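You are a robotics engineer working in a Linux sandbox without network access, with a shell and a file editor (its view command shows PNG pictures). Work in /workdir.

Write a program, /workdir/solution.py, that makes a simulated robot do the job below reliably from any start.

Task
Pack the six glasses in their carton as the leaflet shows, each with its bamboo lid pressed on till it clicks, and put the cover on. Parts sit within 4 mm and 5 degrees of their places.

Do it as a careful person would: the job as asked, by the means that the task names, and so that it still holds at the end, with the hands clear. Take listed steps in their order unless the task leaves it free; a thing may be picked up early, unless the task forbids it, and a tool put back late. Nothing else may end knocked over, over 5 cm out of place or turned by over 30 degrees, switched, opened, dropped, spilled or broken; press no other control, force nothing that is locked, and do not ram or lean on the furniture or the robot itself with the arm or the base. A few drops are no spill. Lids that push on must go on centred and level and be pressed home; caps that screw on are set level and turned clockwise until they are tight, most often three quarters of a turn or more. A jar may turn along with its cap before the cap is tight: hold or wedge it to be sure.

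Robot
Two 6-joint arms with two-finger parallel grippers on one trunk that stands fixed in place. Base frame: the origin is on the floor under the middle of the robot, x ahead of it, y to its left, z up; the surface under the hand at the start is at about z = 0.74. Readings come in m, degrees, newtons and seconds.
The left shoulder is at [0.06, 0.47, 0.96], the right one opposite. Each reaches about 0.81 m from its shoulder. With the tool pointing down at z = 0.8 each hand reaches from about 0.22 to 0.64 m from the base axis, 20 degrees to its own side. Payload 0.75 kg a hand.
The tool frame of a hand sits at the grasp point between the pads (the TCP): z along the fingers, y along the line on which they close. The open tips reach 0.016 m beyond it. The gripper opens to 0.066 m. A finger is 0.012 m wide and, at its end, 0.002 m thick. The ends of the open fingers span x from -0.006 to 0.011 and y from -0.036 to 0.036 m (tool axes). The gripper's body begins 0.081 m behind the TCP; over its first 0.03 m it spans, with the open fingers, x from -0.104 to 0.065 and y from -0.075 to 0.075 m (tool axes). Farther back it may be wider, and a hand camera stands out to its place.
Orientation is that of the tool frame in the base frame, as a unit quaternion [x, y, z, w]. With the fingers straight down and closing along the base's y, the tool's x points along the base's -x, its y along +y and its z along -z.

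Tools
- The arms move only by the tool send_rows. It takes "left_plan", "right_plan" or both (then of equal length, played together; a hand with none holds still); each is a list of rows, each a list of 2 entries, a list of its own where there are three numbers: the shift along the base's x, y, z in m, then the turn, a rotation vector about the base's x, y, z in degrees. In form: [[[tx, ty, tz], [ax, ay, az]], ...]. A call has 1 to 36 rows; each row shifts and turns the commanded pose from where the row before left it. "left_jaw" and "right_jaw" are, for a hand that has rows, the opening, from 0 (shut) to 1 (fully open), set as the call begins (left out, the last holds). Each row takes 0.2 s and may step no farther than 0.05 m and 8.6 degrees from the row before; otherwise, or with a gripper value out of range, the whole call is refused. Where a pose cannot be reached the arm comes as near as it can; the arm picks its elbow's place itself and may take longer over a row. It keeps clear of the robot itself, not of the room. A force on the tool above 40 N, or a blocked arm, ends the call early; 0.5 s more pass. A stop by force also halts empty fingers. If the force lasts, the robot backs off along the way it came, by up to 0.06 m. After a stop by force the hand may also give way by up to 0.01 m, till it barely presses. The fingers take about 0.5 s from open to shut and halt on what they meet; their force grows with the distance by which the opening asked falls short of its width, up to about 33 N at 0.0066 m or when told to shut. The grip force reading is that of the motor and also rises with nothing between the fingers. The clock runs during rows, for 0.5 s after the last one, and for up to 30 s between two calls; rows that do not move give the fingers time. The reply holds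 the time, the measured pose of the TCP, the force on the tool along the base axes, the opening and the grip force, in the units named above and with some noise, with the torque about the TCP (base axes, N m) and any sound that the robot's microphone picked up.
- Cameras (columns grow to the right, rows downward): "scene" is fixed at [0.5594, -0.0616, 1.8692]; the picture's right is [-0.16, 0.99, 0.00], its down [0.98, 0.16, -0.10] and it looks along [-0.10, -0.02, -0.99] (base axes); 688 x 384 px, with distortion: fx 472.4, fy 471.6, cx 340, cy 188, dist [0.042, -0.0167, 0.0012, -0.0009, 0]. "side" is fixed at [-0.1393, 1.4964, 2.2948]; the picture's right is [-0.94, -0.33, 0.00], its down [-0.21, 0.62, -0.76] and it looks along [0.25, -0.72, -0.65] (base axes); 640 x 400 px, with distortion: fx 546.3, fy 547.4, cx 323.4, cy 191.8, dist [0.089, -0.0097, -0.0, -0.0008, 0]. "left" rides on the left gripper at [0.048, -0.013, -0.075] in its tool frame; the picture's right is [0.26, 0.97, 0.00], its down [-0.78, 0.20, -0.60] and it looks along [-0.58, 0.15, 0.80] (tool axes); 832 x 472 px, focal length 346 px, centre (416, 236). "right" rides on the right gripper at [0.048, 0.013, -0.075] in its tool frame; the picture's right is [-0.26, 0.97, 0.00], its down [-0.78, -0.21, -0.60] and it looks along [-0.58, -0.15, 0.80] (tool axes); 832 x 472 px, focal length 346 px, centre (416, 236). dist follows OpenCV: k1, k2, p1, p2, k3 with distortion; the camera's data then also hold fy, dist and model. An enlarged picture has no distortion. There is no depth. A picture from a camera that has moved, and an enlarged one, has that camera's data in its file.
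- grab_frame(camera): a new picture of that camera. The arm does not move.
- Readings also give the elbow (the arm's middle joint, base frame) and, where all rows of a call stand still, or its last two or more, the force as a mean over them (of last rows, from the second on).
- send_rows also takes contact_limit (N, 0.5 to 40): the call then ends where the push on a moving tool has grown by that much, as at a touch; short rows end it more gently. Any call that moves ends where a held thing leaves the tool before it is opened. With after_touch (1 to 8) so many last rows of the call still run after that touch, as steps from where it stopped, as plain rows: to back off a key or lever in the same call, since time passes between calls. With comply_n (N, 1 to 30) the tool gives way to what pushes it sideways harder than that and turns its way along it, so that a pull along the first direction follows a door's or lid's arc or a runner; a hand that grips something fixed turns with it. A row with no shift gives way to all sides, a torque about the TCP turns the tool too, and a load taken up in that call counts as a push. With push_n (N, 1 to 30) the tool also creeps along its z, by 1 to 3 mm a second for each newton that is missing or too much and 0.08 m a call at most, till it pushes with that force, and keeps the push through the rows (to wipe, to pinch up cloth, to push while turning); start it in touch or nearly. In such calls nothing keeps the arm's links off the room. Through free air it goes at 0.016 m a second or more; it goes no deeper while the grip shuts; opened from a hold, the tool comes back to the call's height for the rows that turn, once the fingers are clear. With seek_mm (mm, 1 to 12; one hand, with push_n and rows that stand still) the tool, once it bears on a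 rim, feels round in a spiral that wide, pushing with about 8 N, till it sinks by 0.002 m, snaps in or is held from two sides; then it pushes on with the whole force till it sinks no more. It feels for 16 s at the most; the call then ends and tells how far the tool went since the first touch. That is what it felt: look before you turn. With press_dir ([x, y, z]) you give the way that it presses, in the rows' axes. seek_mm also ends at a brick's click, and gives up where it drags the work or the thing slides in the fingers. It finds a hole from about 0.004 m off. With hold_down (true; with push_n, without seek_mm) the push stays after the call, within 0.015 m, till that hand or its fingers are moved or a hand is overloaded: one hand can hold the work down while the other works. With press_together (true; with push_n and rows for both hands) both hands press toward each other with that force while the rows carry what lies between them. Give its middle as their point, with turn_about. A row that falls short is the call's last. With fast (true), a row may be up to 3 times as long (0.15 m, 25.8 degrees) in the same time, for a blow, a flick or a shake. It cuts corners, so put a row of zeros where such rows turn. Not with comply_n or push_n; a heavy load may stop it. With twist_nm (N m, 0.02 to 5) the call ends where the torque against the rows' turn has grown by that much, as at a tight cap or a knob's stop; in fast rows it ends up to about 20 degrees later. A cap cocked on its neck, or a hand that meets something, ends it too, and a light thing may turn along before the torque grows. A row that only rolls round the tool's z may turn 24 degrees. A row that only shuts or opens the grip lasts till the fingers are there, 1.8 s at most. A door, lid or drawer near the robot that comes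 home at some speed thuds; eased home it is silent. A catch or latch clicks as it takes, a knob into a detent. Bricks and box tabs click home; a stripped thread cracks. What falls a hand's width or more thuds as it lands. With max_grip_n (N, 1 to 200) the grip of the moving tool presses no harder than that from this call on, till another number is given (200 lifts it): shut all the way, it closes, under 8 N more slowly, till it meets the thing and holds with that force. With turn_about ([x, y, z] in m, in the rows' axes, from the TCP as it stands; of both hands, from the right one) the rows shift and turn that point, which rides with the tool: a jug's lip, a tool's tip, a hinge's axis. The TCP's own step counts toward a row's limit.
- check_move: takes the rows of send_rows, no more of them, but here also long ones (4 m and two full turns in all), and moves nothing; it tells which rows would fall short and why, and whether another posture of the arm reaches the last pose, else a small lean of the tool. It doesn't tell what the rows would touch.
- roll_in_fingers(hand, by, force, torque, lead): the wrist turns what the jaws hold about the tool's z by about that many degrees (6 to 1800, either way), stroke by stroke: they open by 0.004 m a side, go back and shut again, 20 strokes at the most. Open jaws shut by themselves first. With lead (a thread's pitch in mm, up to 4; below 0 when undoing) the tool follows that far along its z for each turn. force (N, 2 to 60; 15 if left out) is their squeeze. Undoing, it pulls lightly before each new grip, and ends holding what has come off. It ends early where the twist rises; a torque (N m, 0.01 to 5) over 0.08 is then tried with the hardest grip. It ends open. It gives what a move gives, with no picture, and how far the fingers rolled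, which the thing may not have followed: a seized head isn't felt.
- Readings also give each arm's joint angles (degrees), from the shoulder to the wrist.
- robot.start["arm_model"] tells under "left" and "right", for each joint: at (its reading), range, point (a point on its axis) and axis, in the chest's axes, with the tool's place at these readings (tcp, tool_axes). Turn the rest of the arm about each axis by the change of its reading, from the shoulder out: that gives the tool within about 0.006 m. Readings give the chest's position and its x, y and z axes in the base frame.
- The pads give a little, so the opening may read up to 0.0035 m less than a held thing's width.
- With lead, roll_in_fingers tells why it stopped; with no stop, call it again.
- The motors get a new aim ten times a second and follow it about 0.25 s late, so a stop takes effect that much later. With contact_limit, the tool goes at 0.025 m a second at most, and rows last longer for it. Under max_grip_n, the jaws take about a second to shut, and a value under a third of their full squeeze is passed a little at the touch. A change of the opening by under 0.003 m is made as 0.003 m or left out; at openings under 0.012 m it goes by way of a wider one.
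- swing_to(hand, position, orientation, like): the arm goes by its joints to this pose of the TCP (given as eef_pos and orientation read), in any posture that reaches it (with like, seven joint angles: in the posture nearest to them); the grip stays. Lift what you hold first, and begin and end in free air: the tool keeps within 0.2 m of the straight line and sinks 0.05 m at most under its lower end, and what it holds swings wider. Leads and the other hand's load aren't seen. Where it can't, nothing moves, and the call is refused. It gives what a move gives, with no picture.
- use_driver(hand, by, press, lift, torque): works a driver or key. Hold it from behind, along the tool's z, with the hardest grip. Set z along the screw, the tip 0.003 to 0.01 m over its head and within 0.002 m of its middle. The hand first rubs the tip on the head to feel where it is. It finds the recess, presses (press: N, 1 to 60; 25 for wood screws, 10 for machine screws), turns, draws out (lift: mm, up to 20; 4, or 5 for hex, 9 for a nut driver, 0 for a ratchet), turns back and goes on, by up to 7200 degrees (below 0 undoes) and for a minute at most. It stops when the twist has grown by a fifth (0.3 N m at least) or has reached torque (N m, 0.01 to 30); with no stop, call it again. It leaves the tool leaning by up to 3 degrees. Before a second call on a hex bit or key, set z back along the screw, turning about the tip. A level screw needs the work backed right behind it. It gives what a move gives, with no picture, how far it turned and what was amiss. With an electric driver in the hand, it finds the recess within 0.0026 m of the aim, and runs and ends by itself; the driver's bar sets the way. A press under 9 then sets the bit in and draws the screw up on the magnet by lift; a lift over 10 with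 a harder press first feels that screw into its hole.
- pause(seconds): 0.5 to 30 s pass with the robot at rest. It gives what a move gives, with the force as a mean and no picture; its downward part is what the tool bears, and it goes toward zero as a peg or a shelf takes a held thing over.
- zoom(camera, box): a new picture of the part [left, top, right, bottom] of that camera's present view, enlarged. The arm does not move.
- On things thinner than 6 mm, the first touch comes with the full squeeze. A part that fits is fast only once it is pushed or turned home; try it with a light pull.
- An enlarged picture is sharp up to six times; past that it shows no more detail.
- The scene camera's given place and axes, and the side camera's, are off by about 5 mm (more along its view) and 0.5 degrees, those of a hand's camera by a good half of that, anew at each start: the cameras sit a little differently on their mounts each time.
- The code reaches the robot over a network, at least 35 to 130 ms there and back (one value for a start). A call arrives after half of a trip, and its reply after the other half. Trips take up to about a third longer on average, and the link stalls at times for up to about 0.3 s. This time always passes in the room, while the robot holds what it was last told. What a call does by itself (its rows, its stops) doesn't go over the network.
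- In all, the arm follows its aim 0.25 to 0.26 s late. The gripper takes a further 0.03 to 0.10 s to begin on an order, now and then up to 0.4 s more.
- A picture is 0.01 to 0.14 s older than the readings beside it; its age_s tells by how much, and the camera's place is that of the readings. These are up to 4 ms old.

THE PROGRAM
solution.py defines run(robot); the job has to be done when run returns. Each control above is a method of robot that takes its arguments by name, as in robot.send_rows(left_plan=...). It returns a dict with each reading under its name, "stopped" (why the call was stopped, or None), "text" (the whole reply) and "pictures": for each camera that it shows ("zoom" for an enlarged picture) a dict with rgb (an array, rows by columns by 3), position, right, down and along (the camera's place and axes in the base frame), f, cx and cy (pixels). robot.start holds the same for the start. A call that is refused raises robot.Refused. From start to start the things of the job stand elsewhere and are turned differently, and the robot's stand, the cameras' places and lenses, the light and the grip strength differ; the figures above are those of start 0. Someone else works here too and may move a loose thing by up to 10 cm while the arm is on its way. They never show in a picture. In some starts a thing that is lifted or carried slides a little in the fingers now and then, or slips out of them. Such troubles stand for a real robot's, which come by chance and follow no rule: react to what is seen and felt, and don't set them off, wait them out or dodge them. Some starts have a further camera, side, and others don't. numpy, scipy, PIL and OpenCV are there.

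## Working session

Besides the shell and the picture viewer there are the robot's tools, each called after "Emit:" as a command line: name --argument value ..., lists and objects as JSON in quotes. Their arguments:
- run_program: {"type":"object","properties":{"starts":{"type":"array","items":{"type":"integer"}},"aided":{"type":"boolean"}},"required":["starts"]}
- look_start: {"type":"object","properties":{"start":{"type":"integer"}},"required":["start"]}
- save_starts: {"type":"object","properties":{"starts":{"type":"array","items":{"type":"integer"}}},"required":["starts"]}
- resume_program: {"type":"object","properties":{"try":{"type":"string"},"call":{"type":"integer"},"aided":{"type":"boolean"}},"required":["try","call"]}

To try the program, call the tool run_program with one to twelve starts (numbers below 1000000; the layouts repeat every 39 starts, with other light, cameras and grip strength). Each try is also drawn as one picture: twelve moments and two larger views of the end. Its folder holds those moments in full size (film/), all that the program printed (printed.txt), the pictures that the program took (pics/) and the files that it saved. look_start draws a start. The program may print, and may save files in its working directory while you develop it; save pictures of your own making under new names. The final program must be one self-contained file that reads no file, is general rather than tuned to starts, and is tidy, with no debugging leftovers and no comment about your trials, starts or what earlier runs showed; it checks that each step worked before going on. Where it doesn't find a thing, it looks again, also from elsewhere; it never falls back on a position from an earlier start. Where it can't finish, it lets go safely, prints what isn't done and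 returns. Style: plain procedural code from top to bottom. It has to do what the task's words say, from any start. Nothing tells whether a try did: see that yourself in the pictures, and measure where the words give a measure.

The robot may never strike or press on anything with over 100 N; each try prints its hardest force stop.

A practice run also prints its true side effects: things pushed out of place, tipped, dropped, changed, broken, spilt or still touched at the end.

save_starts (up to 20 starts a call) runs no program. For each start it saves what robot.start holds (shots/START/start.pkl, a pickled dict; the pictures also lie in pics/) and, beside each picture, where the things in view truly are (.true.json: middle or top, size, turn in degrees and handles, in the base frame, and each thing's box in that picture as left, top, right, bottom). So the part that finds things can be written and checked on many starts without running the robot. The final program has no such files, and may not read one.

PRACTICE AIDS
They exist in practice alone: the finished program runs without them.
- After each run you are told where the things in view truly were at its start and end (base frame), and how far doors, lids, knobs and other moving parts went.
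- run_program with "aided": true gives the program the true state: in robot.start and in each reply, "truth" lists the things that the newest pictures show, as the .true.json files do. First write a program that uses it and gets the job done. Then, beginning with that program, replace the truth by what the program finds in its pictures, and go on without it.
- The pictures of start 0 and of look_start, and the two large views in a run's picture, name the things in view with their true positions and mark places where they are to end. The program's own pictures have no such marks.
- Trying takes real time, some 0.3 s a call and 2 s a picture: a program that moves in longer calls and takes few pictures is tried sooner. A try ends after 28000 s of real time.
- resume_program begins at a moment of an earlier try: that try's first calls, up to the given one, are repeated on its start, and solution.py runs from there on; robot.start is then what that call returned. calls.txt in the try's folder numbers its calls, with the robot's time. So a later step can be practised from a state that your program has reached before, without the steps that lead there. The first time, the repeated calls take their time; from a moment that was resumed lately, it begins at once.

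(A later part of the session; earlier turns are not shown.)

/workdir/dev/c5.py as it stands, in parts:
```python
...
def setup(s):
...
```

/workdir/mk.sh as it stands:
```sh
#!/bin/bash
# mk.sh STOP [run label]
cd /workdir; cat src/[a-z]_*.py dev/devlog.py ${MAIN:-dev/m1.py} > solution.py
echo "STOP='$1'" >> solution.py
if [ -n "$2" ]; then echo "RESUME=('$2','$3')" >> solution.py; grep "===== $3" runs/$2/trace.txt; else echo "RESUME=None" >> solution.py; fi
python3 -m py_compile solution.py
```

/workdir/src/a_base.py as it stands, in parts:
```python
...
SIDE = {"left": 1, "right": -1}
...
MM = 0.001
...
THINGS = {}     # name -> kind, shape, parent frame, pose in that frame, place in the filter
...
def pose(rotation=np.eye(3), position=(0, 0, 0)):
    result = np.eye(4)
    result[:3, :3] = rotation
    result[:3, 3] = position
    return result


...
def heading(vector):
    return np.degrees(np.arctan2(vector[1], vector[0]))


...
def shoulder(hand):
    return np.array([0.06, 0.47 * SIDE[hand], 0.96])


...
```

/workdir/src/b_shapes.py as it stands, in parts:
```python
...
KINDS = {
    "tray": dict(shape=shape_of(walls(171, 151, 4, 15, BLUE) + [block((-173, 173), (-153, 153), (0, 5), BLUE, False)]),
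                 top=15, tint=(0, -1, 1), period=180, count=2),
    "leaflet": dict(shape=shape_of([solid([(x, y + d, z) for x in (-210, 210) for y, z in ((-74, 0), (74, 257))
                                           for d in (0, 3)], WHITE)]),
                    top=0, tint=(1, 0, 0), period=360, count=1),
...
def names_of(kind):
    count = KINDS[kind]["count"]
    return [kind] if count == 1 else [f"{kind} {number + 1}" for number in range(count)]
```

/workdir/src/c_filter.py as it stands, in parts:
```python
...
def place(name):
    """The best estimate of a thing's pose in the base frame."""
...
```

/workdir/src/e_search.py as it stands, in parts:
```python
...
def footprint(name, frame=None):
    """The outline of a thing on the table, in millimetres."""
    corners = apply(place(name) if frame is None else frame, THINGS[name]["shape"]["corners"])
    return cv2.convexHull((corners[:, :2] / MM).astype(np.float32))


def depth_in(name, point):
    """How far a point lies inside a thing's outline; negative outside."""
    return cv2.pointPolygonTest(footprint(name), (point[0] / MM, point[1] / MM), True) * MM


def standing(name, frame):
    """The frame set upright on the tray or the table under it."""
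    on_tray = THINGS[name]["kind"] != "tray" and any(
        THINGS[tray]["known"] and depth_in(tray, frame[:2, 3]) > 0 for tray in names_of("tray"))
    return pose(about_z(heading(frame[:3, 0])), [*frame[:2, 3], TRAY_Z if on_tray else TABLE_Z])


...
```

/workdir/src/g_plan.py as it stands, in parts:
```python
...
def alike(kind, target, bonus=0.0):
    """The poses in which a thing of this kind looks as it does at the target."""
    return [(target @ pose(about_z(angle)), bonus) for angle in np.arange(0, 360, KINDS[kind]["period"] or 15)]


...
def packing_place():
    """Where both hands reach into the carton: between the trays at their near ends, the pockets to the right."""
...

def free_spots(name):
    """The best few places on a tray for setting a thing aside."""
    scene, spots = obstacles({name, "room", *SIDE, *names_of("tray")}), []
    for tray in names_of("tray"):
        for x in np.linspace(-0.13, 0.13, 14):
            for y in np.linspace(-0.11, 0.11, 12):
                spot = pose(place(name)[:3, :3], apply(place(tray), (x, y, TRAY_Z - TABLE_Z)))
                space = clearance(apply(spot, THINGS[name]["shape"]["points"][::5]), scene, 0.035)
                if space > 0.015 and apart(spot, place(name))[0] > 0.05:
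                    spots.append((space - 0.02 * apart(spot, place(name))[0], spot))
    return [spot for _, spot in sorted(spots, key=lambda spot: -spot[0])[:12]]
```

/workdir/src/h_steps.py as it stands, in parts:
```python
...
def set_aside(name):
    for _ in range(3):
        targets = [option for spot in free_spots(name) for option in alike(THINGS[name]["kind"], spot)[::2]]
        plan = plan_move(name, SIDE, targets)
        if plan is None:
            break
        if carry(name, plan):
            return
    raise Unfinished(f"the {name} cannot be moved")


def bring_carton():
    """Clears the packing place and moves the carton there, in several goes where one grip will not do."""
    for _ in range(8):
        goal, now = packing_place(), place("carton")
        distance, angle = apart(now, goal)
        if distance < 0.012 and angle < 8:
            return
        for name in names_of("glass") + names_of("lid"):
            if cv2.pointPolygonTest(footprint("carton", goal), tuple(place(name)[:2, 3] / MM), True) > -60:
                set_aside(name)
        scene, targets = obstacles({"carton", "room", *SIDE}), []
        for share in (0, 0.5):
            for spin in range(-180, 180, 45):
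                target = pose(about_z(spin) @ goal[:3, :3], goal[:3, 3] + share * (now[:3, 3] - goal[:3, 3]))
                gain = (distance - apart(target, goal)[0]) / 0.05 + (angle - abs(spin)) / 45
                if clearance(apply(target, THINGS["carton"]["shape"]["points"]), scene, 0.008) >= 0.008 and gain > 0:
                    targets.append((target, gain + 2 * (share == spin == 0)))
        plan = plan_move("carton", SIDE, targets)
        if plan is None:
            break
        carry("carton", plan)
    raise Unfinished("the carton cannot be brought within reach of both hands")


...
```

```bash
cd /workdir; sed -i 's/^CELLS = .*/CELLS = [(-63, 18), (0, 18), (0, -45), (-63, -45), (63, 18), (63, -45)]/' src/h_steps.py; cd dev; (seq 0 38 | xargs -P 2 -n 20 python3 c5.py > ../v/c5.txt); grep FAIL ../v/c5.txt | cut -c1-250; echo; sort -n ../v/c5.txt | sed 's/.*brR[0-9]*\/[0-9.]*//' | sed -n '1,39p' | cut -c1-200 | awk '{print}' | head -40 | grep -n "/0\.[0-3]\|/-0" ; cat c4.py | head -20; python3 - <<'EOF'
from c5 import *
setup(38)
for n,t in THINGS.items():
    if t['kind'] in KINDS: print(n,place(n)[:3,3],round(heading(place(n)[:3,0])))
print(packing_place()[:2,3], len(free_spots('lid 3')))
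EOF
```

```text
38  [ 0.35 -0.03] 0s FAIL the lid 3 cannot be moved

1: glL30/0.7 glL30/0.7 glL10/1.1 glL20/0.4 glL20/0.7 glL50/-0. glL10/1.2 liR10/0.6 liL20/0.5 liL10/0.7 liL20/0.5 liL10/0.6 liL0/0.7 coR0/1.8
3: glL10/1.1 glL30/0.6 glL0/1.3 glL0/1.3 glL20/0.8 glL40/0.2 liL10/0.7 liL10/0.7 liL10/0.7 liL0/0.8 liL0/0.8 liL0/0.8 coR10/1.7
6: glL40/0.4 glL30/0.6 glL20/0.9 glL30/0.1 glL30/0.6 glL50/-0. liR20/0.3 liL30/0.3 liL20/0.5 liL30/0.3 liL20/0.5 liL10/0.7 coR0/1.8
7: glL50/-0. glL40/0.6 glL20/0.9 glL30/0.0 glL40/0.5 glL30/1.0 liL40/0.1 liL30/0.3 liL20/0.5 liL30/0.3 liL20/0.5 liL10/0.7 coR10/1.7
10: glL20/0.9 glL30/0.7 glL0/1.3 glL10/1.2 glL40/0.1 glL40/0.2 liL10/0.7 liL0/0.7 liL0/0.7 liL0/0.7 liL0/0.8 liL0/0.8 coR10/1.7
11: glL30/0.6 glL30/0.7 glL10/1.1 glL20/0.4 glL30/0.7 glL20/1.2 liL30/0.3 liL20/0.5 liL10/0.7 liL20/0.5 liL10/0.7 liL0/0.7 coR10/1.7
12: glL20/0.9 glL30/0.7 glL0/1.3 glL10/0.7 glL20/0.8 glL50/-0. liL20/0.5 liL10/0.7 liL0/0.7 liL10/0.7 liL0/0.8 liL0/0.8 coR30/1.4
13: glL20/0.9 glL30/0.7 glL0/1.3 glL20/1.1 glL20/0.8 glL40/0.2 liL20/0.5 liL10/0.7 liL0/0.7 liL10/0.7 liL0/0.7 liL0/0.8 coR10/1.7
14: glL10/1.1 glL30/0.6 glL0/1.3 glL10/1.2 glL20/0.8 glL40/0.1 liL10/0.7 liL10/0.7 liL10/0.7 liL0/0.8 liL0/0.8 liL0/0.8 coR0/1.8
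15: glL20/0.9 glL30/0.7 glL0/1.3 glL10/0.7 glL20/0.8 glL40/0.1 liL20/0.5 liL10/0.7 liL0/0.7 liL10/0.7 liL0/0.8 liL0/0.8 coR30/1.4
16: glL40/0.6 glL30/0.6 glL10/1.1 glL30/0.1 glL20/0.7 glL50/-0. liL30/0.3 liL20/0.5 liL10/0.7 liL20/0.5 liL20/0.5 liL0/0.7 coR0/1.7
17: glL20/0.9 glL30/0.7 glL0/1.3 glL0/1.3 glL20/0.8 glL40/0.1 liL10/0.6 liL10/0.7 liL0/0.7 liL0/0.7 liL0/0.8 liL0/0.8 coR10/1.7
20: glL30/0.7 glL30/0.7 glL10/1.1 glL30/0.5 glL20/0.7 glL50/-0. liR10/0.4 liL20/0.5 liL10/0.7 liL10/0.7 liL10/0.7 liL0/0.8 coR0/1.8
21: glL20/0.9 glL30/0.7 glL0/1.3 glL10/0.7 glL20/0.8 glL40/0.2 liL20/0.5 liL10/0.7 liL0/0.7 liL10/0.7 liL10/0.7 liL0/0.8 coR0/1.8
26: glL20/0.9 glL30/0.7 glL0/1.2 glL10/0.7 glR40/0.5 glL50/-0. liL20/0.5 liL10/0.7 liL0/0.7 liL10/0.7 liL0/0.7 liL0/0.8 coR0/1.8
27: glL30/0.6 glL30/0.7 glL10/1.1 glL30/0.1 glL20/0.8 glL10/1.3 liL30/0.3 liL20/0.5 liL10/0.7 liL10/0.6 liL10/0.7 liL0/0.8 coR10/1.7
28: glL30/0.6 glL30/0.7 glL10/1.1 glL30/0.0 glL20/0.7 glL20/1.2 liL30/0.3 liL20/0.5 liL10/0.7 liL20/0.5 liL10/0.7 liL0/0.8 coR30/1.2
30: glL30/0.6 glL30/0.7 glL10/1.1 glL40/0.2 glL20/0.7 glL50/-0. liL30/0.3 liL20/0.5 liL10/0.7 liL10/0.6 liL10/0.7 liL0/0.8 coR10/1.7
31: glL20/0.9 glL30/0.7 glL0/1.3 glL0/1.3 glL20/0.8 glL40/0.2 liL10/0.7 liL10/0.7 liL0/0.7 liL0/0.7 liL0/0.8 liL0/0.8 coR10/1.7
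33: glL20/0.9 glL30/0.7 glL0/1.3 glL0/1.3 glL20/0.8 glL50/-0. glL10/1.3 liL10/0.7 liL10/0.7 liL0/0.7 liL0/0.7 liL0/0.8 liL0/0.8 coR10/1.7
35: glL20/0.9 glL30/0.7 glL0/1.3 glL10/0.7 glL20/0.8 glL50/-0. liL20/0.5 liL10/0.7 liL0/0.7 liL10/0.7 liL0/0.7 liL0/0.8 coR20/1.6
36: glL20/0.9 glL30/0.6 glL0/1.3 glL10/0.7 glL20/0.8 glL50/-0. liL20/0.5 liL10/0.7 liL0/0.7 liL10/0.7 liL0/0.8 liL0/0.8 coR30/1.4
from lib import *
sys.path.insert(0,'/workdir'); os.chdir('/workdir'); import summ
def world(s):
    st=pickle.load(open(f'shots/{s}/start.pkl','rb')); start_filter(types.SimpleNamespace(start=st)); T=summ.truth(s); from_truth(dict(truth=T))
    c=place('cover'); yaw=heading(place('straw box')[:3,0]); F=about_z(yaw)
    add_thing('tray 1','tray',pose(about_z(yaw+90*0),c[:3,3]+F@[-0.07,-0.035,-0.005]),spread(1,1))
    return st,T,F
if __name__=='__main__':
  for d in ('runs/011_start0','runs/011_start7'):
    st,L=load(d); start_filter(types.SimpleNamespace(start=st))
    e=[e for e in L if e[0]=='pic'][0]; p=e[1]; take_readings(e[2]); trace=lambda *a:0
    search(p,(0.2,-0.65),(0.9,0.6))
    for n in ('tray 1','tray 2','leaflet','cover','straw box',*names_of('lid'),*names_of('glass')): print(n,(place(n)[:2,3]*1e3).round(),round(heading(place(n)[:3,0])),end='; ')
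    print(packing_place())
tray 1 [ 0.443 -0.35   0.74 ] -2
tray 2 [0.424 0.224 0.74 ] -2
leaflet [ 0.701 -0.146  0.74 ] -92
carton [ 0.453 -0.069  0.74 ] -94
cover [ 0.514 -0.317  0.745] -92
long divider [ 0.389 -0.319  0.745] -92
short divider 1 [ 0.351 -0.318  0.745] -92
short divider 2 [ 0.313 -0.316  0.745] -92
straw box [ 0.51  -0.469  0.745] -2
brush tube [ 0.35  -0.458  0.745] 88
glass 1 [0.47  0.317 0.745] 88
glass 2 [0.468 0.222 0.745] 128
glass 3 [0.465 0.127 0.745] 168
glass 4 [0.556 0.315 0.745] -152
glass 5 [0.725 0.28  0.74 ] 103
glass 6 [0.567 0.155 0.745] -175
lid 1 [0.385 0.319 0.745] 88
lid 2 [0.382 0.224 0.745] 143
lid 3 [0.386 0.103 0.745] 95
lid 4 [0.294 0.133 0.745] -2
lid 5 [0.298 0.228 0.745] -2
lid 6 [0.301 0.323 0.745] -2
[ 0.354 -0.032] 1
```

```bash
cd /workdir; python3 - <<'EOF'
p='src/g_plan.py'; s=open(p).read()
a=s.index('def free_spots(')
s=s[:a]+'''def free_spots(name):
    """The best few places, on a tray or the table, for setting a thing aside within easy reach."""
    frame, packing = place(name), footprint("carton", packing_place())
    radius = np.linalg.norm(THINGS[name]["shape"]["corners"][:, :2], axis=1).max()
    trays = [footprint(tray) for tray in names_of("tray")]
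    others = [footprint(other) for other, thing in THINGS.items()
              if thing["kind"] in KINDS and thing["kind"] != "tray" and thing["known"] and other != name]
    sides, spots = np.vstack(trays)[:, 0, 1] * MM, []
    for x in np.arange(0.26, 0.7, 0.015):
        for y in np.arange(sides.min() + radius, sides.max() - radius, 0.015):
            space = min(*(abs(depth_in(tray, (x, y))) for tray in trays), -depth_in(packing, (x, y)) - 0.03,
                        *(-depth_in(other, (x, y)) for other in others)) - radius
            stretch = min(np.hypot(*(shoulder(hand)[:2] - (x, y))) for hand in SIDE)
            way = np.hypot(*(frame[:2, 3] - (x, y)))
            if space > 0.012 and way > 0.05:
                spots.append((min(space, 0.035) - 0.02 * way - 0.15 * abs(stretch - 0.42), (x, y)))
    chosen = []
    for _, spot in sorted(spots, reverse=True):
        if len(chosen) < 10 and all(np.hypot(*np.subtract(spot, other)) > 0.03 for other in chosen):
            chosen.append(spot)
    return [standing(name, pose(frame[:3, :3], (*spot, 0))) for spot in chosen]


'''
open(p,'w').write(s)
p='src/e_search.py'; s=open(p).read()
s=s.replace('''def depth_in(name, point):
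    """How far a point lies inside a thing's outline; negative outside."""
    return cv2.pointPolygonTest(footprint(name), (point[0] / MM, point[1] / MM), True) * MM
''','''def depth_in(outline, point):
    """How far a point lies inside an outline; negative outside."""
    return cv2.pointPolygonTest(outline, (point[0] / MM, point[1] / MM), True) * MM
''').replace("depth_in(tray, frame[:2, 3])","depth_in(footprint(tray), frame[:2, 3])")
open(p,'w').write(s)
p='src/h_steps.py'; s=open(p).read()
s=s.replace('''cv2.pointPolygonTest(footprint("carton", goal), tuple(place(name)[:2, 3] / MM), True) > -60''','''depth_in(footprint("carton", goal), place(name)[:2, 3]) > -0.06''')
s=s.replace('''targets = [option for spot in free_spots(name) for option in alike(THINGS[name]["kind"], spot)[::2]]''','''targets = [option for rank, spot in enumerate(free_spots(name))
                   for option in alike(THINGS[name]["kind"], spot, -0.04 * rank)[::2]]''')
open(p,'w').write(s)
EOF
cd dev; python3 c5.py 38 28 34 5 2 | cut -c1-230; cd ..; ./mk.sh none
```

```text
38  [ 0.35 -0.03] 5s liL10/0.4 caR0/7.8 | loR0/1.7 shR10/1.7 shR10/1.8 stR0/1.8 brR0/1.8 glL20/0.9 glL30/0.7 glL0/1.3 glL10/0.7 glL20/0.8 glL40/0.2 liL20/0.5 liL10/0.7 liL0/0.7 liL10/0.7 liL0/0.7 liL20/0.5 coR0/1.8
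28  [0.36 0.01] 5s glL10/1.8 caR20/6.6 | loR20/1.5 shR10/1.7 shR10/1.7 stR0/1.7 brR0/1.8 glL10/1.1 glL30/0.6 glL0/1.3 glL0/1.3 glL20/0.8 glL30/0.5 liL10/0.7 liL0/0.7 liL10/0.7 liL0/0.7 liL0/0.8 liL0/0.8 coR20/1.6
34  [0.4 0. ] 6s liL10/1.5 caL20/7.4 | loR20/1.3 shR20/1.6 shR10/1.7 stR0/1.7 brR0/1.8 glL20/0.9 glL30/0.7 glL0/1.3 glL10/0.7 glL20/0.8 glL50/-0. liL20/0.5 liL10/0.7 liL0/0.7 liL10/0.7 liL0/0.7 liL0/0.8 coR20/1.6
5  [ 0.41 -0.08] 5s liL20/1.1 caR10/9.1 | loR0/1.7 shR10/1.7 shR10/1.8 stR0/1.7 brR0/1.8 glL40/0.4 glL30/0.6 glL20/0.9 glL30/0.1 glL30/0.6 glL50/-0. liR10/0.5 liL30/0.3 liL20/0.5 liL30/0.3 liL20/0.5 liL10/0.7 coR0/1.8
2  [0.32 0.01] 7s liL0/1.6 caR10/11. | loR10/1.7 shR10/1.7 shR10/1.7 stR0/1.7 brR0/1.8 glL10/1.1 glL30/0.6 glL0/1.3 glL0/1.3 glL20/0.8 glL40/0.2 liL10/0.7 liL10/0.7 liL10/0.7 liL0/0.8 liL0/0.8 liL0/0.8 coR10/1.7
```

Emit:
run_program --starts '[0,7,28]'

```text
start 0: the program ran to its end; ended at 784 s after 564 calls; force stops 0; side effects: none; picture: runs/018_start0/film.png
truly, at the start (base frame, m): six-cell carton middle [0.476, -0.124, 0.779], turned -177.0 degrees; small can glass middle [0.461, 0.271, 0.801], turned 90.0 degrees; small can glass middle [0.462, 0.176, 0.801], turned 130.0 degrees; small can glass middle [0.462, 0.081, 0.801], turned 170.0 degrees; small can glass middle [0.547, 0.271, 0.801], turned -150.0 degrees; small can glass middle [0.721, 0.109, 0.796], turned -178.0 degrees; small can glass middle [0.548, 0.081, 0.801], turned -70.0 degrees; long divider middle [0.385, -0.435, 0.785], turned -90.0 degrees; short divider middle [0.347, -0.435, 0.785], turned -90.0 degrees; short divider middle [0.309, -0.435, 0.785], turned -90.0 degrees; straw box middle [0.51, -0.582, 0.795],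 turned 0.0 degrees; brush tube middle [0.35, -0.575, 0.801], turned 90.0 degrees; carton cover middle [0.51, -0.43, 0.796], turned -90.0 degrees; small bamboo lid middle [0.375, 0.27, 0.753], turned 90.0 degrees; small bamboo lid middle [0.376, 0.175, 0.753], turned 145.0 degrees; small bamboo lid middle [0.376, 0.08, 0.753], turned -160.0 degrees
truly, at the end (base frame, m): six-cell carton middle [0.351, -0.085, 0.779], turned 180.0 degrees; small can glass middle [0.413, -0.103, 0.8], turned 136.0 degrees; small can glass middle [0.352, -0.103, 0.8], turned -169.0 degrees; small can glass middle [0.35, -0.04, 0.8], turned 170.0 degrees; small can glass middle [0.415, -0.041, 0.8], turned -119.0 degrees; small can glass middle [0.721, 0.109, 0.796], turned -178.0 degrees; small can glass middle [0.286, -0.104, 0.8], turned -56.0 degrees; long divider middle [0.351, -0.072, 0.784], turned 0.0 degrees; short divider middle [0.319, -0.072, 0.784], turned 90.0 degrees; short divider middle [0.382, -0.072, 0.784], turned 90.0 degrees; straw box middle [0.364, -0.148, 0.794], turned 0.0 degrees; brush tube middle [0.27, -0.149, 0.8], turned -75.0 degrees; carton cover middle [0.51, -0.43, 0.796], turned -90.0 degrees; small bamboo lid middle [0.375, 0.27, 0.753], turned 90.0 degrees; small bamboo lid middle [0.376, 0.175, 0.753], turned 145.0 degrees; small bamboo lid middle [0.376, 0.08, 0.753], turned -160.0 degrees
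UNFINISHED glass5 the glass is not in its place
cpu 44 calls 564

start 7: the program ran to its end; ended at 1135 s after 803 calls; force stops 0; side effects: none; picture: runs/018_start7/film.png
truly, at the start (base frame, m): six-cell carton middle [0.411, -0.017, 0.779], turned -103.0 degrees; small can glass middle [0.463, 0.389, 0.801], turned 91.0 degrees; small can glass middle [0.464, 0.294, 0.801], turned 131.0 degrees; small can glass middle [0.466, 0.199, 0.801], turned 171.0 degrees; small can glass middle [0.549, 0.39, 0.801], turned -149.0 degrees; small can glass middle [0.671, 0.327, 0.796], turned -150.0 degrees; small can glass middle [0.552, 0.201, 0.801], turned -69.0 degrees; long divider middle [0.387, -0.287, 0.785], turned -90.0 degrees; short divider middle [0.349, -0.287, 0.785], turned -90.0 degrees; short divider middle [0.311, -0.287, 0.785], turned -90.0 degrees; straw box middle [0.512, -0.434, 0.795], turned 0.0 degrees; brush tube middle [0.352, -0.427, 0.801], turned 90.0 degrees; carton cover middle [0.512, -0.283, 0.796], turned -90.0 degrees; small bamboo lid middle [0.377, 0.388, 0.753], turned 91.0 degrees; small bamboo lid middle [0.378, 0.293, 0.753], turned 146.0 degrees; small bamboo lid middle [0.38, 0.198, 0.753], turned -159.0 degrees
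truly, at the end (base frame, m): six-cell carton middle [0.357, 0.007, 0.779], turned -180.0 degrees; small can glass middle [0.421, -0.013, 0.8], turned 120.0 degrees; small can glass middle [0.356, -0.01, 0.8], turned -169.0 degrees; small can glass middle [0.357, 0.052, 0.8], turned -85.0 degrees; small can glass middle [0.419, 0.054, 0.8], turned 136.0 degrees; small can glass middle [0.296, 0.051, 0.8], turned -179.0 degrees; small can glass middle [0.296, -0.013, 0.8], turned -84.0 degrees; long divider middle [0.357, 0.021, 0.784], turned 0.0 degrees; short divider middle [0.326, 0.021, 0.784], turned 90.0 degrees; short divider middle [0.388, 0.021, 0.784], turned 91.0 degrees; straw box middle [0.374, -0.058, 0.794], turned -180.0 degrees; brush tube middle [0.28, -0.055, 0.8], turned -104.0 degrees; carton cover middle [0.356, 0.007, 0.846], turned -180.0 degrees; small bamboo lid middle [0.419, 0.054, 0.855], turned 15.0 degrees; small bamboo lid middle [0.296, -0.013, 0.855], turned -90.0 degrees; small bamboo lid middle [0.296, 0.051, 0.855], turned 169.0 degrees
cpu 57 calls 803

start 28: the program ran to its end; ended at 812 s after 553 calls; force stops 0; side effects: six glass is still touched; picture: runs/018_start28/film.png
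truly, at the start (base frame, m): six-cell carton middle [0.504, -0.004, 0.779], turned 179.0 degrees; small can glass middle [0.48, 0.412, 0.801], turned 87.0 degrees; small can glass middle [0.476, 0.317, 0.801], turned 127.0 degrees; small can glass middle [0.319, 0.056, 0.796], turned -96.0 degrees; small can glass middle [0.566, 0.408, 0.801], turned -153.0 degrees; small can glass middle [0.705, 0.293, 0.796], turned 151.0 degrees; small can glass middle [0.57, 0.194, 0.801], turned 149.0 degrees; long divider middle [0.385, -0.285, 0.785], turned -90.0 degrees; short divider middle [0.347, -0.285, 0.785], turned -90.0 degrees; short divider middle [0.309, -0.285, 0.785], turned -90.0 degrees; straw box middle [0.51, -0.432, 0.795], turned 0.0 degrees; brush tube middle [0.35, -0.425, 0.801], turned 90.0 degrees; carton cover middle [0.51, -0.28, 0.796], turned -90.0 degrees; small bamboo lid middle [0.394, 0.416, 0.753], turned 87.0 degrees; small bamboo lid middle [0.39, 0.321, 0.753], turned 142.0 degrees; small bamboo lid middle [0.421, 0.228, 0.753], turned -112.0 degrees
truly, at the end (base frame, m): six-cell carton middle [0.353, 0.007, 0.779], turned 179.0 degrees; small can glass middle [0.354, -0.013, 0.8], turned -50.0 degrees; small can glass middle [0.417, -0.014, 0.8], turned -173.0 degrees; small can glass middle [0.354, 0.051, 0.8], turned 98.0 degrees; small can glass middle [0.418, 0.051, 0.8], turned 26.0 degrees; small can glass middle [0.709, 0.3, 0.827], turned 140.0 degrees; small can glass middle [0.289, -0.01, 0.8], turned 118.0 degrees; long divider middle [0.353, 0.021, 0.784], turned -1.0 degrees; short divider middle [0.322, 0.021, 0.784], turned 89.0 degrees; short divider middle [0.384, 0.019, 0.784], turned 89.0 degrees; straw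 box middle [0.367, -0.055, 0.794], turned 179.0 degrees; brush tube middle [0.273, -0.055, 0.8], turned -87.0 degrees; carton cover middle [0.51, -0.28, 0.796], turned -90.0 degrees; small bamboo lid middle [0.394, 0.416, 0.753], turned 87.0 degrees; small bamboo lid middle [0.39, 0.321, 0.753], turned 142.0 degrees; small bamboo lid middle [0.421, 0.228, 0.753], turned -112.0 degrees
UNFINISHED glass5 the left hand has no free way
cpu 42 calls 553
```

```bash
cd /workdir && ls && ls runs | tail -8 && wc -l src/*.py dev/m1.py dev/devlog.py && cat mk.sh && cat dev/m1.py dev/devlog.py
```

```text
__pycache__
dev
mk.sh
pics
runs
sheet.py
shots
solution.py
src
src_old1
start0
summ.py
t1.py
v
016_start28
016_start7
017_start0
017_start28
017_start7
018_start0
018_start28
018_start7
  133 src/a_base.py
  154 src/b_shapes.py
  152 src/c_filter.py
  231 src/d_vision.py
  147 src/e_search.py
  130 src/f_motion.py
  187 src/g_plan.py
  339 src/h_steps.py
   21 dev/m1.py
   38 dev/devlog.py
 1532 total
#!/bin/bash
# mk.sh STOP [run label]
cd /workdir; cat src/[a-z]_*.py dev/devlog.py ${MAIN:-dev/m1.py} > solution.py
echo "STOP='$1'" >> solution.py
if [ -n "$2" ]; then echo "RESUME=('$2','$3')" >> solution.py; grep "===== $3" runs/$2/trace.txt; else echo "RESUME=None" >> solution.py; fi
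python3 -m py_compile solution.py
def run(robot):
    robot=Counting(robot)
    steps=[('survey',find_missing),('calibrate',lambda:[(calibrate(h),park(h)) for h in SIDE]),('carton',bring_carton),
      ('long',lambda:pack('long divider',in_carton(0,-13.5)))]
    steps+=[(f'short{i}',lambda x=x:pack('short divider',in_carton(x,-13.5,yaw=90))) for i,x in enumerate((-31.5,31.5))]
    steps+=[('straw',lambda:pack('straw box',in_carton(-14.5,63))),('tube',lambda:pack('brush tube',in_carton(80,63)))]
    steps+=[(f'glass{i}',lambda c=c:STATE.setdefault('packed',[]).append(pack('glass',in_carton(*c),berth=1.5*np.sign(c)))) for i,c in enumerate(CELLS)]
    steps+=[(f'lid{i}',lambda i=i:pack('lid',pose(position=(0,0,0.103)),STATE['packed'][i])) for i in range(6)]
    steps+=[('cover',lambda:pack('cover',in_carton(0,0,55))),('park',lambda:[park(h) for h in SIDE])]
    if RESUME:
        n,snap_,lens=pickle.load(open(f'/workdir/runs/{RESUME[0]}/ck_{RESUME[1]}.pkl','rb')); robot.n=n; STATE['robot']=robot; restore(snap_,lens)
        steps=steps[[l for l,_ in steps].index(RESUME[1]):]
    else:
        start_filter(robot); start_servo()
    try:
        for label,step in steps:
            checkpoint(label)
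            if label==STOP: break
            step()
    except Unfinished as e: print('UNFINISHED',label,e); trace('UNFINISHED',e)
    finally: save(); print('cpu %.0f'%time.process_time(),'calls',robot.n)
import pickle, time, os
cv2.setNumThreads(1)
np.set_printoptions(precision=2,suppress=True,linewidth=200)
LOG=[]; TRACE=open('trace.txt','w')
class Counting:
    def __init__(s,robot,n=0): s.robot=robot; s.n=n; s.start=robot.start; s.Refused=robot.Refused
    def __getattr__(s,k):
        def f(**a):
            r=getattr(s.robot,k)(**a); s.n+=1
            if r.get('heard'): trace('SOUND',k,r['heard'])
            return r
        return f
def trace(*a):
    print('%4d %5.0f'%(STATE['robot'].n,STATE['reply']['time']),*a,file=TRACE,flush=True)
def note(what,*a):
    if what=='call':
        LOG.append(('call',STATE['robot'].n,a[0],{k:v for k,v in a[1].items() if 'plan' not in k},{k:v for k,v in a[2].items() if k not in('pictures','truth')},{h:place(h) for h in SIDE},dict(STATE.get('command',{}))))
        keys=STATE.setdefault('keys',set(a[2])|{'pictures'})
        extra=None
        snd=[l for l in a[2]['text'].splitlines() if any(w in l.lower() for w in('sound','click','thud','heard','microph'))]
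        if extra: trace('SOUND',extra)
    elif what=='move': LOG.append(('move',STATE['robot'].n)+a)
    elif what=='picture':
        p={k:v for k,v in a[0].items() if k not in('log','rgb')}
        p['png']=cv2.imencode('.png',a[0]['rgb'],[cv2.IMWRITE_PNG_COMPRESSION,1])[1] if 'position' not in p else None
        LOG.append(('pic',STATE['robot'].n,p,snapshot()))
def snapshot():
    S={k:(v.copy() if hasattr(v,'copy') else v) for k,v in STATE.items() if k not in('robot','lens','reply')}
    S['reply']={k:v for k,v in STATE['reply'].items() if k not in('pictures','text','arm_model')}
    import copy
    return copy.deepcopy((S,{n:{k:v for k,v in t.items() if k!='shape'} for n,t in THINGS.items()}))
def checkpoint(label):
    pickle.dump((STATE['robot'].n,snapshot(),STATE['lens']),open(f'ck_{label}.pkl','wb')); trace('=====',label)
def restore(snap,lens):
    import copy
    S,T=copy.deepcopy(snap); STATE.update(S); STATE['lens']=lens; THINGS.clear(); THINGS.update(T)
    for n,t in T.items(): t['shape']=KINDS[t['kind']]['shape'] if t['kind'] in KINDS else room_shape(200) if n=='room' else gripper_shape(round(S['reply'][n+'_width']/MM*2)/2) if n in SIDE else None
def save(): pickle.dump((STATE.get('lens'),LOG),open('log.pkl','wb'))
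```

```bash
cd /workdir && cat src/a_base.py src/b_shapes.py
```

```text
"""Packs the dividers, straws, brush and six lidded glasses into the carton and puts the cover on.

Every thing has an edge model. Each picture is fitted to these models, and one Kalman filter keeps the
poses of the things together with the errors of the cameras and of the arms' joint readings.
Lengths are in metres and angles in degrees, but for the models' measures, which are in millimetres.
"""
from functools import lru_cache

import cv2
import numpy as np
from scipy.linalg import block_diag
from scipy.spatial import ConvexHull
from scipy.spatial.transform import Rotation

TABLE_Z = 0.740
TRAY_Z = 0.745
SIDE = {"left": 1, "right": -1}
OTHER = {"left": "right", "right": "left"}
MM = 0.001

STATE = {}      # the robot, its last readings and commands, the filter
THINGS = {}     # name -> kind, shape, parent frame, pose in that frame, place in the filter


class Unfinished(Exception):
    """The job cannot be carried on."""


class Mishap(Exception):
    """A step has gone wrong, but may be tried again."""


# ---------------------------------------------------------------- poses

def turn(vector):
    """Rotation matrix of a rotation vector in radians."""
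    return cv2.Rodrigues(np.asarray(vector, float))[0]


def turn_vector(matrix):
    return Rotation.from_matrix(matrix).as_rotvec()


def about_y(angle):
    return turn([0, np.radians(angle), 0])


def about_z(angle):
    return turn([0, 0, np.radians(angle)])


def pose(rotation=np.eye(3), position=(0, 0, 0)):
    result = np.eye(4)
    result[:3, :3] = rotation
    result[:3, 3] = position
    return result


def inverse(frame):
    return pose(frame[:3, :3].T, -frame[:3, :3].T @ frame[:3, 3])


def apply(frame, points):
    return np.asarray(points) @ frame[:3, :3].T + frame[:3, 3]


def raised(frame, height):
    return pose(frame[:3, :3], frame[:3, 3] + [0, 0, height])


def heading(vector):
    return np.degrees(np.arctan2(vector[1], vector[0]))


def lean(frame):
    """Angle between a frame's z axis and the vertical."""
    return np.degrees(np.arccos(np.clip(frame[2, 2], -1, 1)))


def apart(a, b):
    """Distance and angle between two poses."""
    return (np.linalg.norm(a[:3, 3] - b[:3, 3]),
            np.degrees(np.linalg.norm(turn_vector(a[:3, :3].T @ b[:3, :3]))))


def tool_pose(position, yaw=0.0, tilt=0.0):
    """Fingers down, then tilted toward the heading yaw; they close across that heading."""
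    return pose(about_z(yaw) @ about_y(-tilt) @ np.diag([-1.0, 1.0, -1.0]), position)


# ---------------------------------------------------------------- arm kinematics

UPPER_ARM = np.array([0.06, 0.0, 0.3])
FOREARM = 0.3
HAND = 0.2
PAD = np.array([3, 0, 9.5]) * MM        # the middle of the pads in the tool frame
STIFFNESS = np.array([1.2, 3.6, 4.6, 1.25, 2.3, 0.2])      # of the joints, in N m per degree


def shoulder(hand):
    return np.array([0.06, 0.47 * SIDE[hand], 0.96])


def chain(hand, joints):
    """Tool pose, and a point and the direction of each of the six axes."""
    sign = -SIDE[hand]
    waist = about_z(sign * joints[0])
    upper = waist @ about_y(joints[1])
    fore = upper @ about_y(joints[2])
    rolled = fore @ about_z(sign * joints[3])
    bent = rolled @ about_y(joints[4])
    start = shoulder(hand)
    elbow = start + upper @ UPPER_ARM
    wrist = elbow + FOREARM * fore[:, 2]
    tool = pose(bent @ about_z(sign * joints[5]), wrist + HAND * bent[:, 2])
    axes = [sign * waist[:, 2], waist[:, 1], upper[:, 1], sign * fore[:, 2], rolled[:, 1], sign * bent[:, 2]]
    return tool, np.array([start, start, elbow, wrist, wrist, wrist]), np.array(axes)


def joints_for(hand, tool):
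    """Joint angles with the elbow up; out of reach, the arm is stretched toward the pose."""
    sign = -SIDE[hand]
    wrist = tool[:3, 3] - HAND * tool[:3, 2] - shoulder(hand)
    upper, slant = np.linalg.norm(UPPER_ARM), np.arctan2(UPPER_ARM[0], UPPER_ARM[2])
    bend = np.arccos(np.clip((wrist @ wrist - upper ** 2 - FOREARM ** 2) / (2 * upper * FOREARM), -1, 1))
    lift = (np.arctan2(np.hypot(wrist[0], wrist[1]), wrist[2])
            - np.arctan2(FOREARM * np.sin(bend), upper + FOREARM * np.cos(bend)))
    rest = (about_z(heading(wrist)) @ about_y(np.degrees(lift + bend))).T @ tool[:3, :3]
    return np.degrees([sign * np.arctan2(wrist[1], wrist[0]), lift - slant, bend + slant,
                       sign * np.arctan2(rest[1, 2], rest[0, 2]), np.arccos(np.clip(rest[2, 2], -1, 1)),
                       sign * np.arctan2(rest[2, 1], -rest[2, 0])])


# ---------------------------------------------------------------- models of the things

CARD = (175, 140, 100)
CARD_IN_SHADE = (85, 68, 48)
GREEN_CARD = (75, 135, 105)
TABLE_GREEN = (85, 125, 105)
BLUE = (52, 85, 150)
WHITE = (215, 215, 220)
ORANGE = (230, 105, 55)
BAMBOO = (195, 180, 110)
BLACK = (30, 30, 33)
FLOOR_GREY = (52, 54, 54)


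def solid(corners, colour, sharp=True):
    """A convex body with sample points on its edges. Only sharp bodies are matched with pictures."""
    corners = np.array(corners, float) * MM
    hull = ConvexHull(corners)
    samples = []
    for face, (triangle, neighbours) in enumerate(zip(hull.simplices, hull.neighbors)):
        for k, other in enumerate(neighbours):
            normal_a, normal_b = hull.equations[face, :3], hull.equations[other, :3]
            if other > face and normal_a @ normal_b < 0.99999:
                a, b = corners[np.delete(triangle, k)]
                length = np.linalg.norm(b - a)
                count = int(np.clip(length / (2.5 * MM), 1, 80))
                points = a + np.outer(np.arange(count) + 0.5, b - a) / count
                samples.append(np.c_[points, np.tile(np.r_[(b - a) / length, normal_a, normal_b], (count, 1))])
    centre = (corners.min(0) + corners.max(0)) / 2
    return dict(planes=np.unique(hull.equations.round(7), axis=0), samples=np.vstack(samples), corners=corners,
                centre=centre, radius=np.linalg.norm(corners - centre, axis=1).max(),
                colour=colour, sharp=sharp)


def block(xs, ys, zs, colour, sharp=True):
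    return solid([(x, y, z) for x in xs for y in ys for z in zs], colour, sharp)


def plate(outline, colour):
    return solid([(x, y, z) for x, z in outline for y in (-1.5, 1.5)], colour)


def lathed(profile, colour, sharp=True):
    angles = np.radians(np.arange(0, 360, 7.5 if profile[0][0] > 15 else 18))
    return solid([(r * np.cos(a), r * np.sin(a), z) for r, z in profile for a in angles], colour, sharp)


def walls(inner_x, inner_y, thickness, height, colour):
    x, y = inner_x + thickness, inner_y + thickness
    return ([block((s * inner_x, s * x), (-y, y), (0, height), colour) for s in (1, -1)]
            + [block((-x, x), (s * inner_y, s * y), (0, height), colour) for s in (1, -1)])


def shape_of(solids):
    sharp = [s["samples"] for s in solids if s["sharp"]]
    corners = np.vstack([s["corners"] for s in solids])
    return dict(solids=solids, edges=np.vstack(sharp) if sharp else np.zeros((0, 12)), corners=corners,
                points=np.vstack([corners] + [s["samples"][::2, :3] for s in solids]),
                radius=np.linalg.norm(corners, axis=1).max())


def carton_solids():
    ribs = [block((s * 93, s * 89), (y, y + 3), (3, 55), CARD, False) for s in (1, -1) for y in (-18.5, -11.5)]
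    ribs += [block((x + d, x + d + 3), (-75, -71), (3, 30), CARD, False) for x in (31.5, -31.5) for d in (-5, 2)]
    return (walls(93, 75, 3, 78, CARD) + walls(93, 75, 7.5, 55, CARD) + ribs
            + [block((-95, 95), (48, 51), (0, 78), CARD), block((64, 67), (49, 77), (0, 78), CARD),
               block((-95, 95), (-77, 77), (0, 4), CARD_IN_SHADE, False)])


def long_divider_solids():
    solids = [plate([(x * s, z) for x, z in ((90, 0), (92, 2), (92, 40)) for s in (1, -1)], CARD),
              plate([(x * s, z) for x, z in ((29.3, 30), (29.3, 76), (25.5, 80)) for s in (1, -1)], CARD)]
    return solids + [plate([(s * x, z) for x, z in ((33.7, 30), (33.7, 76), (37.5, 80), (90, 80), (92, 78), (92, 30))],
                           CARD) for s in (1, -1)]


def short_divider_solids():
    solids = [plate([(x * s, z) for x, z in ((60.5, 40), (60.5, 78), (58.5, 80)) for s in (1, -1)], CARD)]
    return solids + [plate([(s * x, z) for x, z in ((2.2, 50), (2.2, 4), (6, 0), (58.5, 0), (60.5, 2), (60.5, 50))],
                           CARD) for s in (1, -1)]


def cover_solids():
    return ([block((-100.5, 100.5), (-82.5, 82.5), (0, 76), CARD), block((-45, 45), (-8, 8), (94, 102.5), WHITE, False)]
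            + [block((s * 35, s * 45), (-8, 8), (74, 96), WHITE, False) for s in (1, -1)])


def glass_shape():
    """Glass has no colour; what shows of it is its outline and the ring of its rim."""
    shape = shape_of([lathed([(26, 0), (28, 2), (28, 99), (26.5, 103), (26.5, 112)], None)])
    a = np.radians(np.arange(0, 360, 3))
    ring = np.c_[GLASS_RIM[0] * np.cos(a), GLASS_RIM[0] * np.sin(a), GLASS_RIM[1] + 0 * a] * MM
    up, out = np.tile([0, 0, 1], (len(a), 1)), np.c_[np.cos(a), np.sin(a), 0 * a]
    outline = shape["edges"][(shape["edges"][:, 2] > 3 * MM) & (shape["edges"][:, 2] < 98 * MM)]
    shape["edges"] = np.vstack([np.c_[ring, np.cross(up, out), up, out], outline])
    return shape


FINGER = [(-1.6, 0, 15.5), (8, 0, 15.5), (-1.2, 2.4, 15.5), (8, 2.4, 15.5),
          (-21.2, 5.3, -40), (19.5, 5.3, -40), (-17, 25.5, -40), (19.5, 25.5, -40)]


@lru_cache(maxsize=None)
def gripper_shape(opening):
    """The hand in its tool frame; the opening is in millimetres."""
    solids = [block((-18, 20), (-75, 75), (-111, -81), BLACK, False),
              block((-25, 25), (-25, 25), (-215, -105), BLACK, False),
              block((-104, -20), (-28, 28), (-155, -92), BLACK, False),
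              block((20, 66), (-32, 32), (-112, -74), BLACK, False)]
    for s in (1, -1):
        solids.append(solid([(x, s * (y + opening / 2), z) for x, y, z in FINGER], BLACK))
        solids.append(solid([(x, s * (y + opening / 2), z) for y in (5, 28) for x, z in
                             ((-23, -38), (22, -38), (33, -56), (33, -82), (-30, -82), (-30, -58))], BLACK, False))
    return shape_of(solids)


def room_shape(table_edge):
    """The table from its near edge on, and the beam that carries the arms."""
    return shape_of([block((table_edge, 1100), (-900, 900), (700, 740), TABLE_GREEN, False),
                     block((-80, 185), (-600, 600), (760, 835), FLOOR_GREY, False)])


GLASS_RIM = (25.5, 111.0)

# shape; height of the top face; colour weights that set this face off; turn after which it looks the same
KINDS = {
    "tray": dict(shape=shape_of(walls(171, 151, 4, 15, BLUE) + [block((-173, 173), (-153, 153), (0, 5), BLUE, False)]),
                 top=15, tint=(0, -1, 1), period=180, count=2),
    "leaflet": dict(shape=shape_of([solid([(x, y + d, z) for x in (-210, 210) for y, z in ((-74, 0), (74, 257))
                                           for d in (0, 3)], WHITE)]),
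                    top=0, tint=(1, 0, 0), period=360, count=1),
    "carton": dict(shape=shape_of(carton_solids()), top=78, tint=(1, 0, 0), period=360, count=1),
    "cover": dict(shape=shape_of(cover_solids()), top=76, tint=(1, 0, 0), period=180, count=1),
    "long divider": dict(shape=shape_of(long_divider_solids()), top=80, tint=(1, 0, 0), period=180, count=1),
    "short divider": dict(shape=shape_of(short_divider_solids()), top=80, tint=(1, 0, 0), period=180, count=2),
    "straw box": dict(shape=shape_of([block((-76, 76), (-10, 10), (0, 100), GREEN_CARD)]),
                      top=100, tint=(0, 1, 0), period=180, count=1),
    "brush tube": dict(shape=shape_of([lathed([(10.25, 0), (10.25, 100)], ORANGE),
                                       lathed([(10.6, 98), (10.6, 111.5), (10.1, 112)], WHITE)]),
                       top=112, tint=(1, 0, 0), period=0, count=1),
    "glass": dict(shape=glass_shape(), top=GLASS_RIM[1], tint=(1, 1, 1), period=0, count=6),
    "lid": dict(shape=shape_of([lathed([(27.5, 9), (27.5, 16.6), (27.1, 17)], BAMBOO),
                                lathed([(24, 0), (24, 10)], FLOOR_GREY, False),
                                lathed([(4.5, 16), (4.5, 17.05)], BLACK, False)]),
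                top=17, tint=(1, 0, -1), period=0, count=6),
}
SCENERY = ("tray", "leaflet")      # these are only roughly modelled, and never moved


def names_of(kind):
    count = KINDS[kind]["count"]
    return [kind] if count == 1 else [f"{kind} {number + 1}" for number in range(count)]
```

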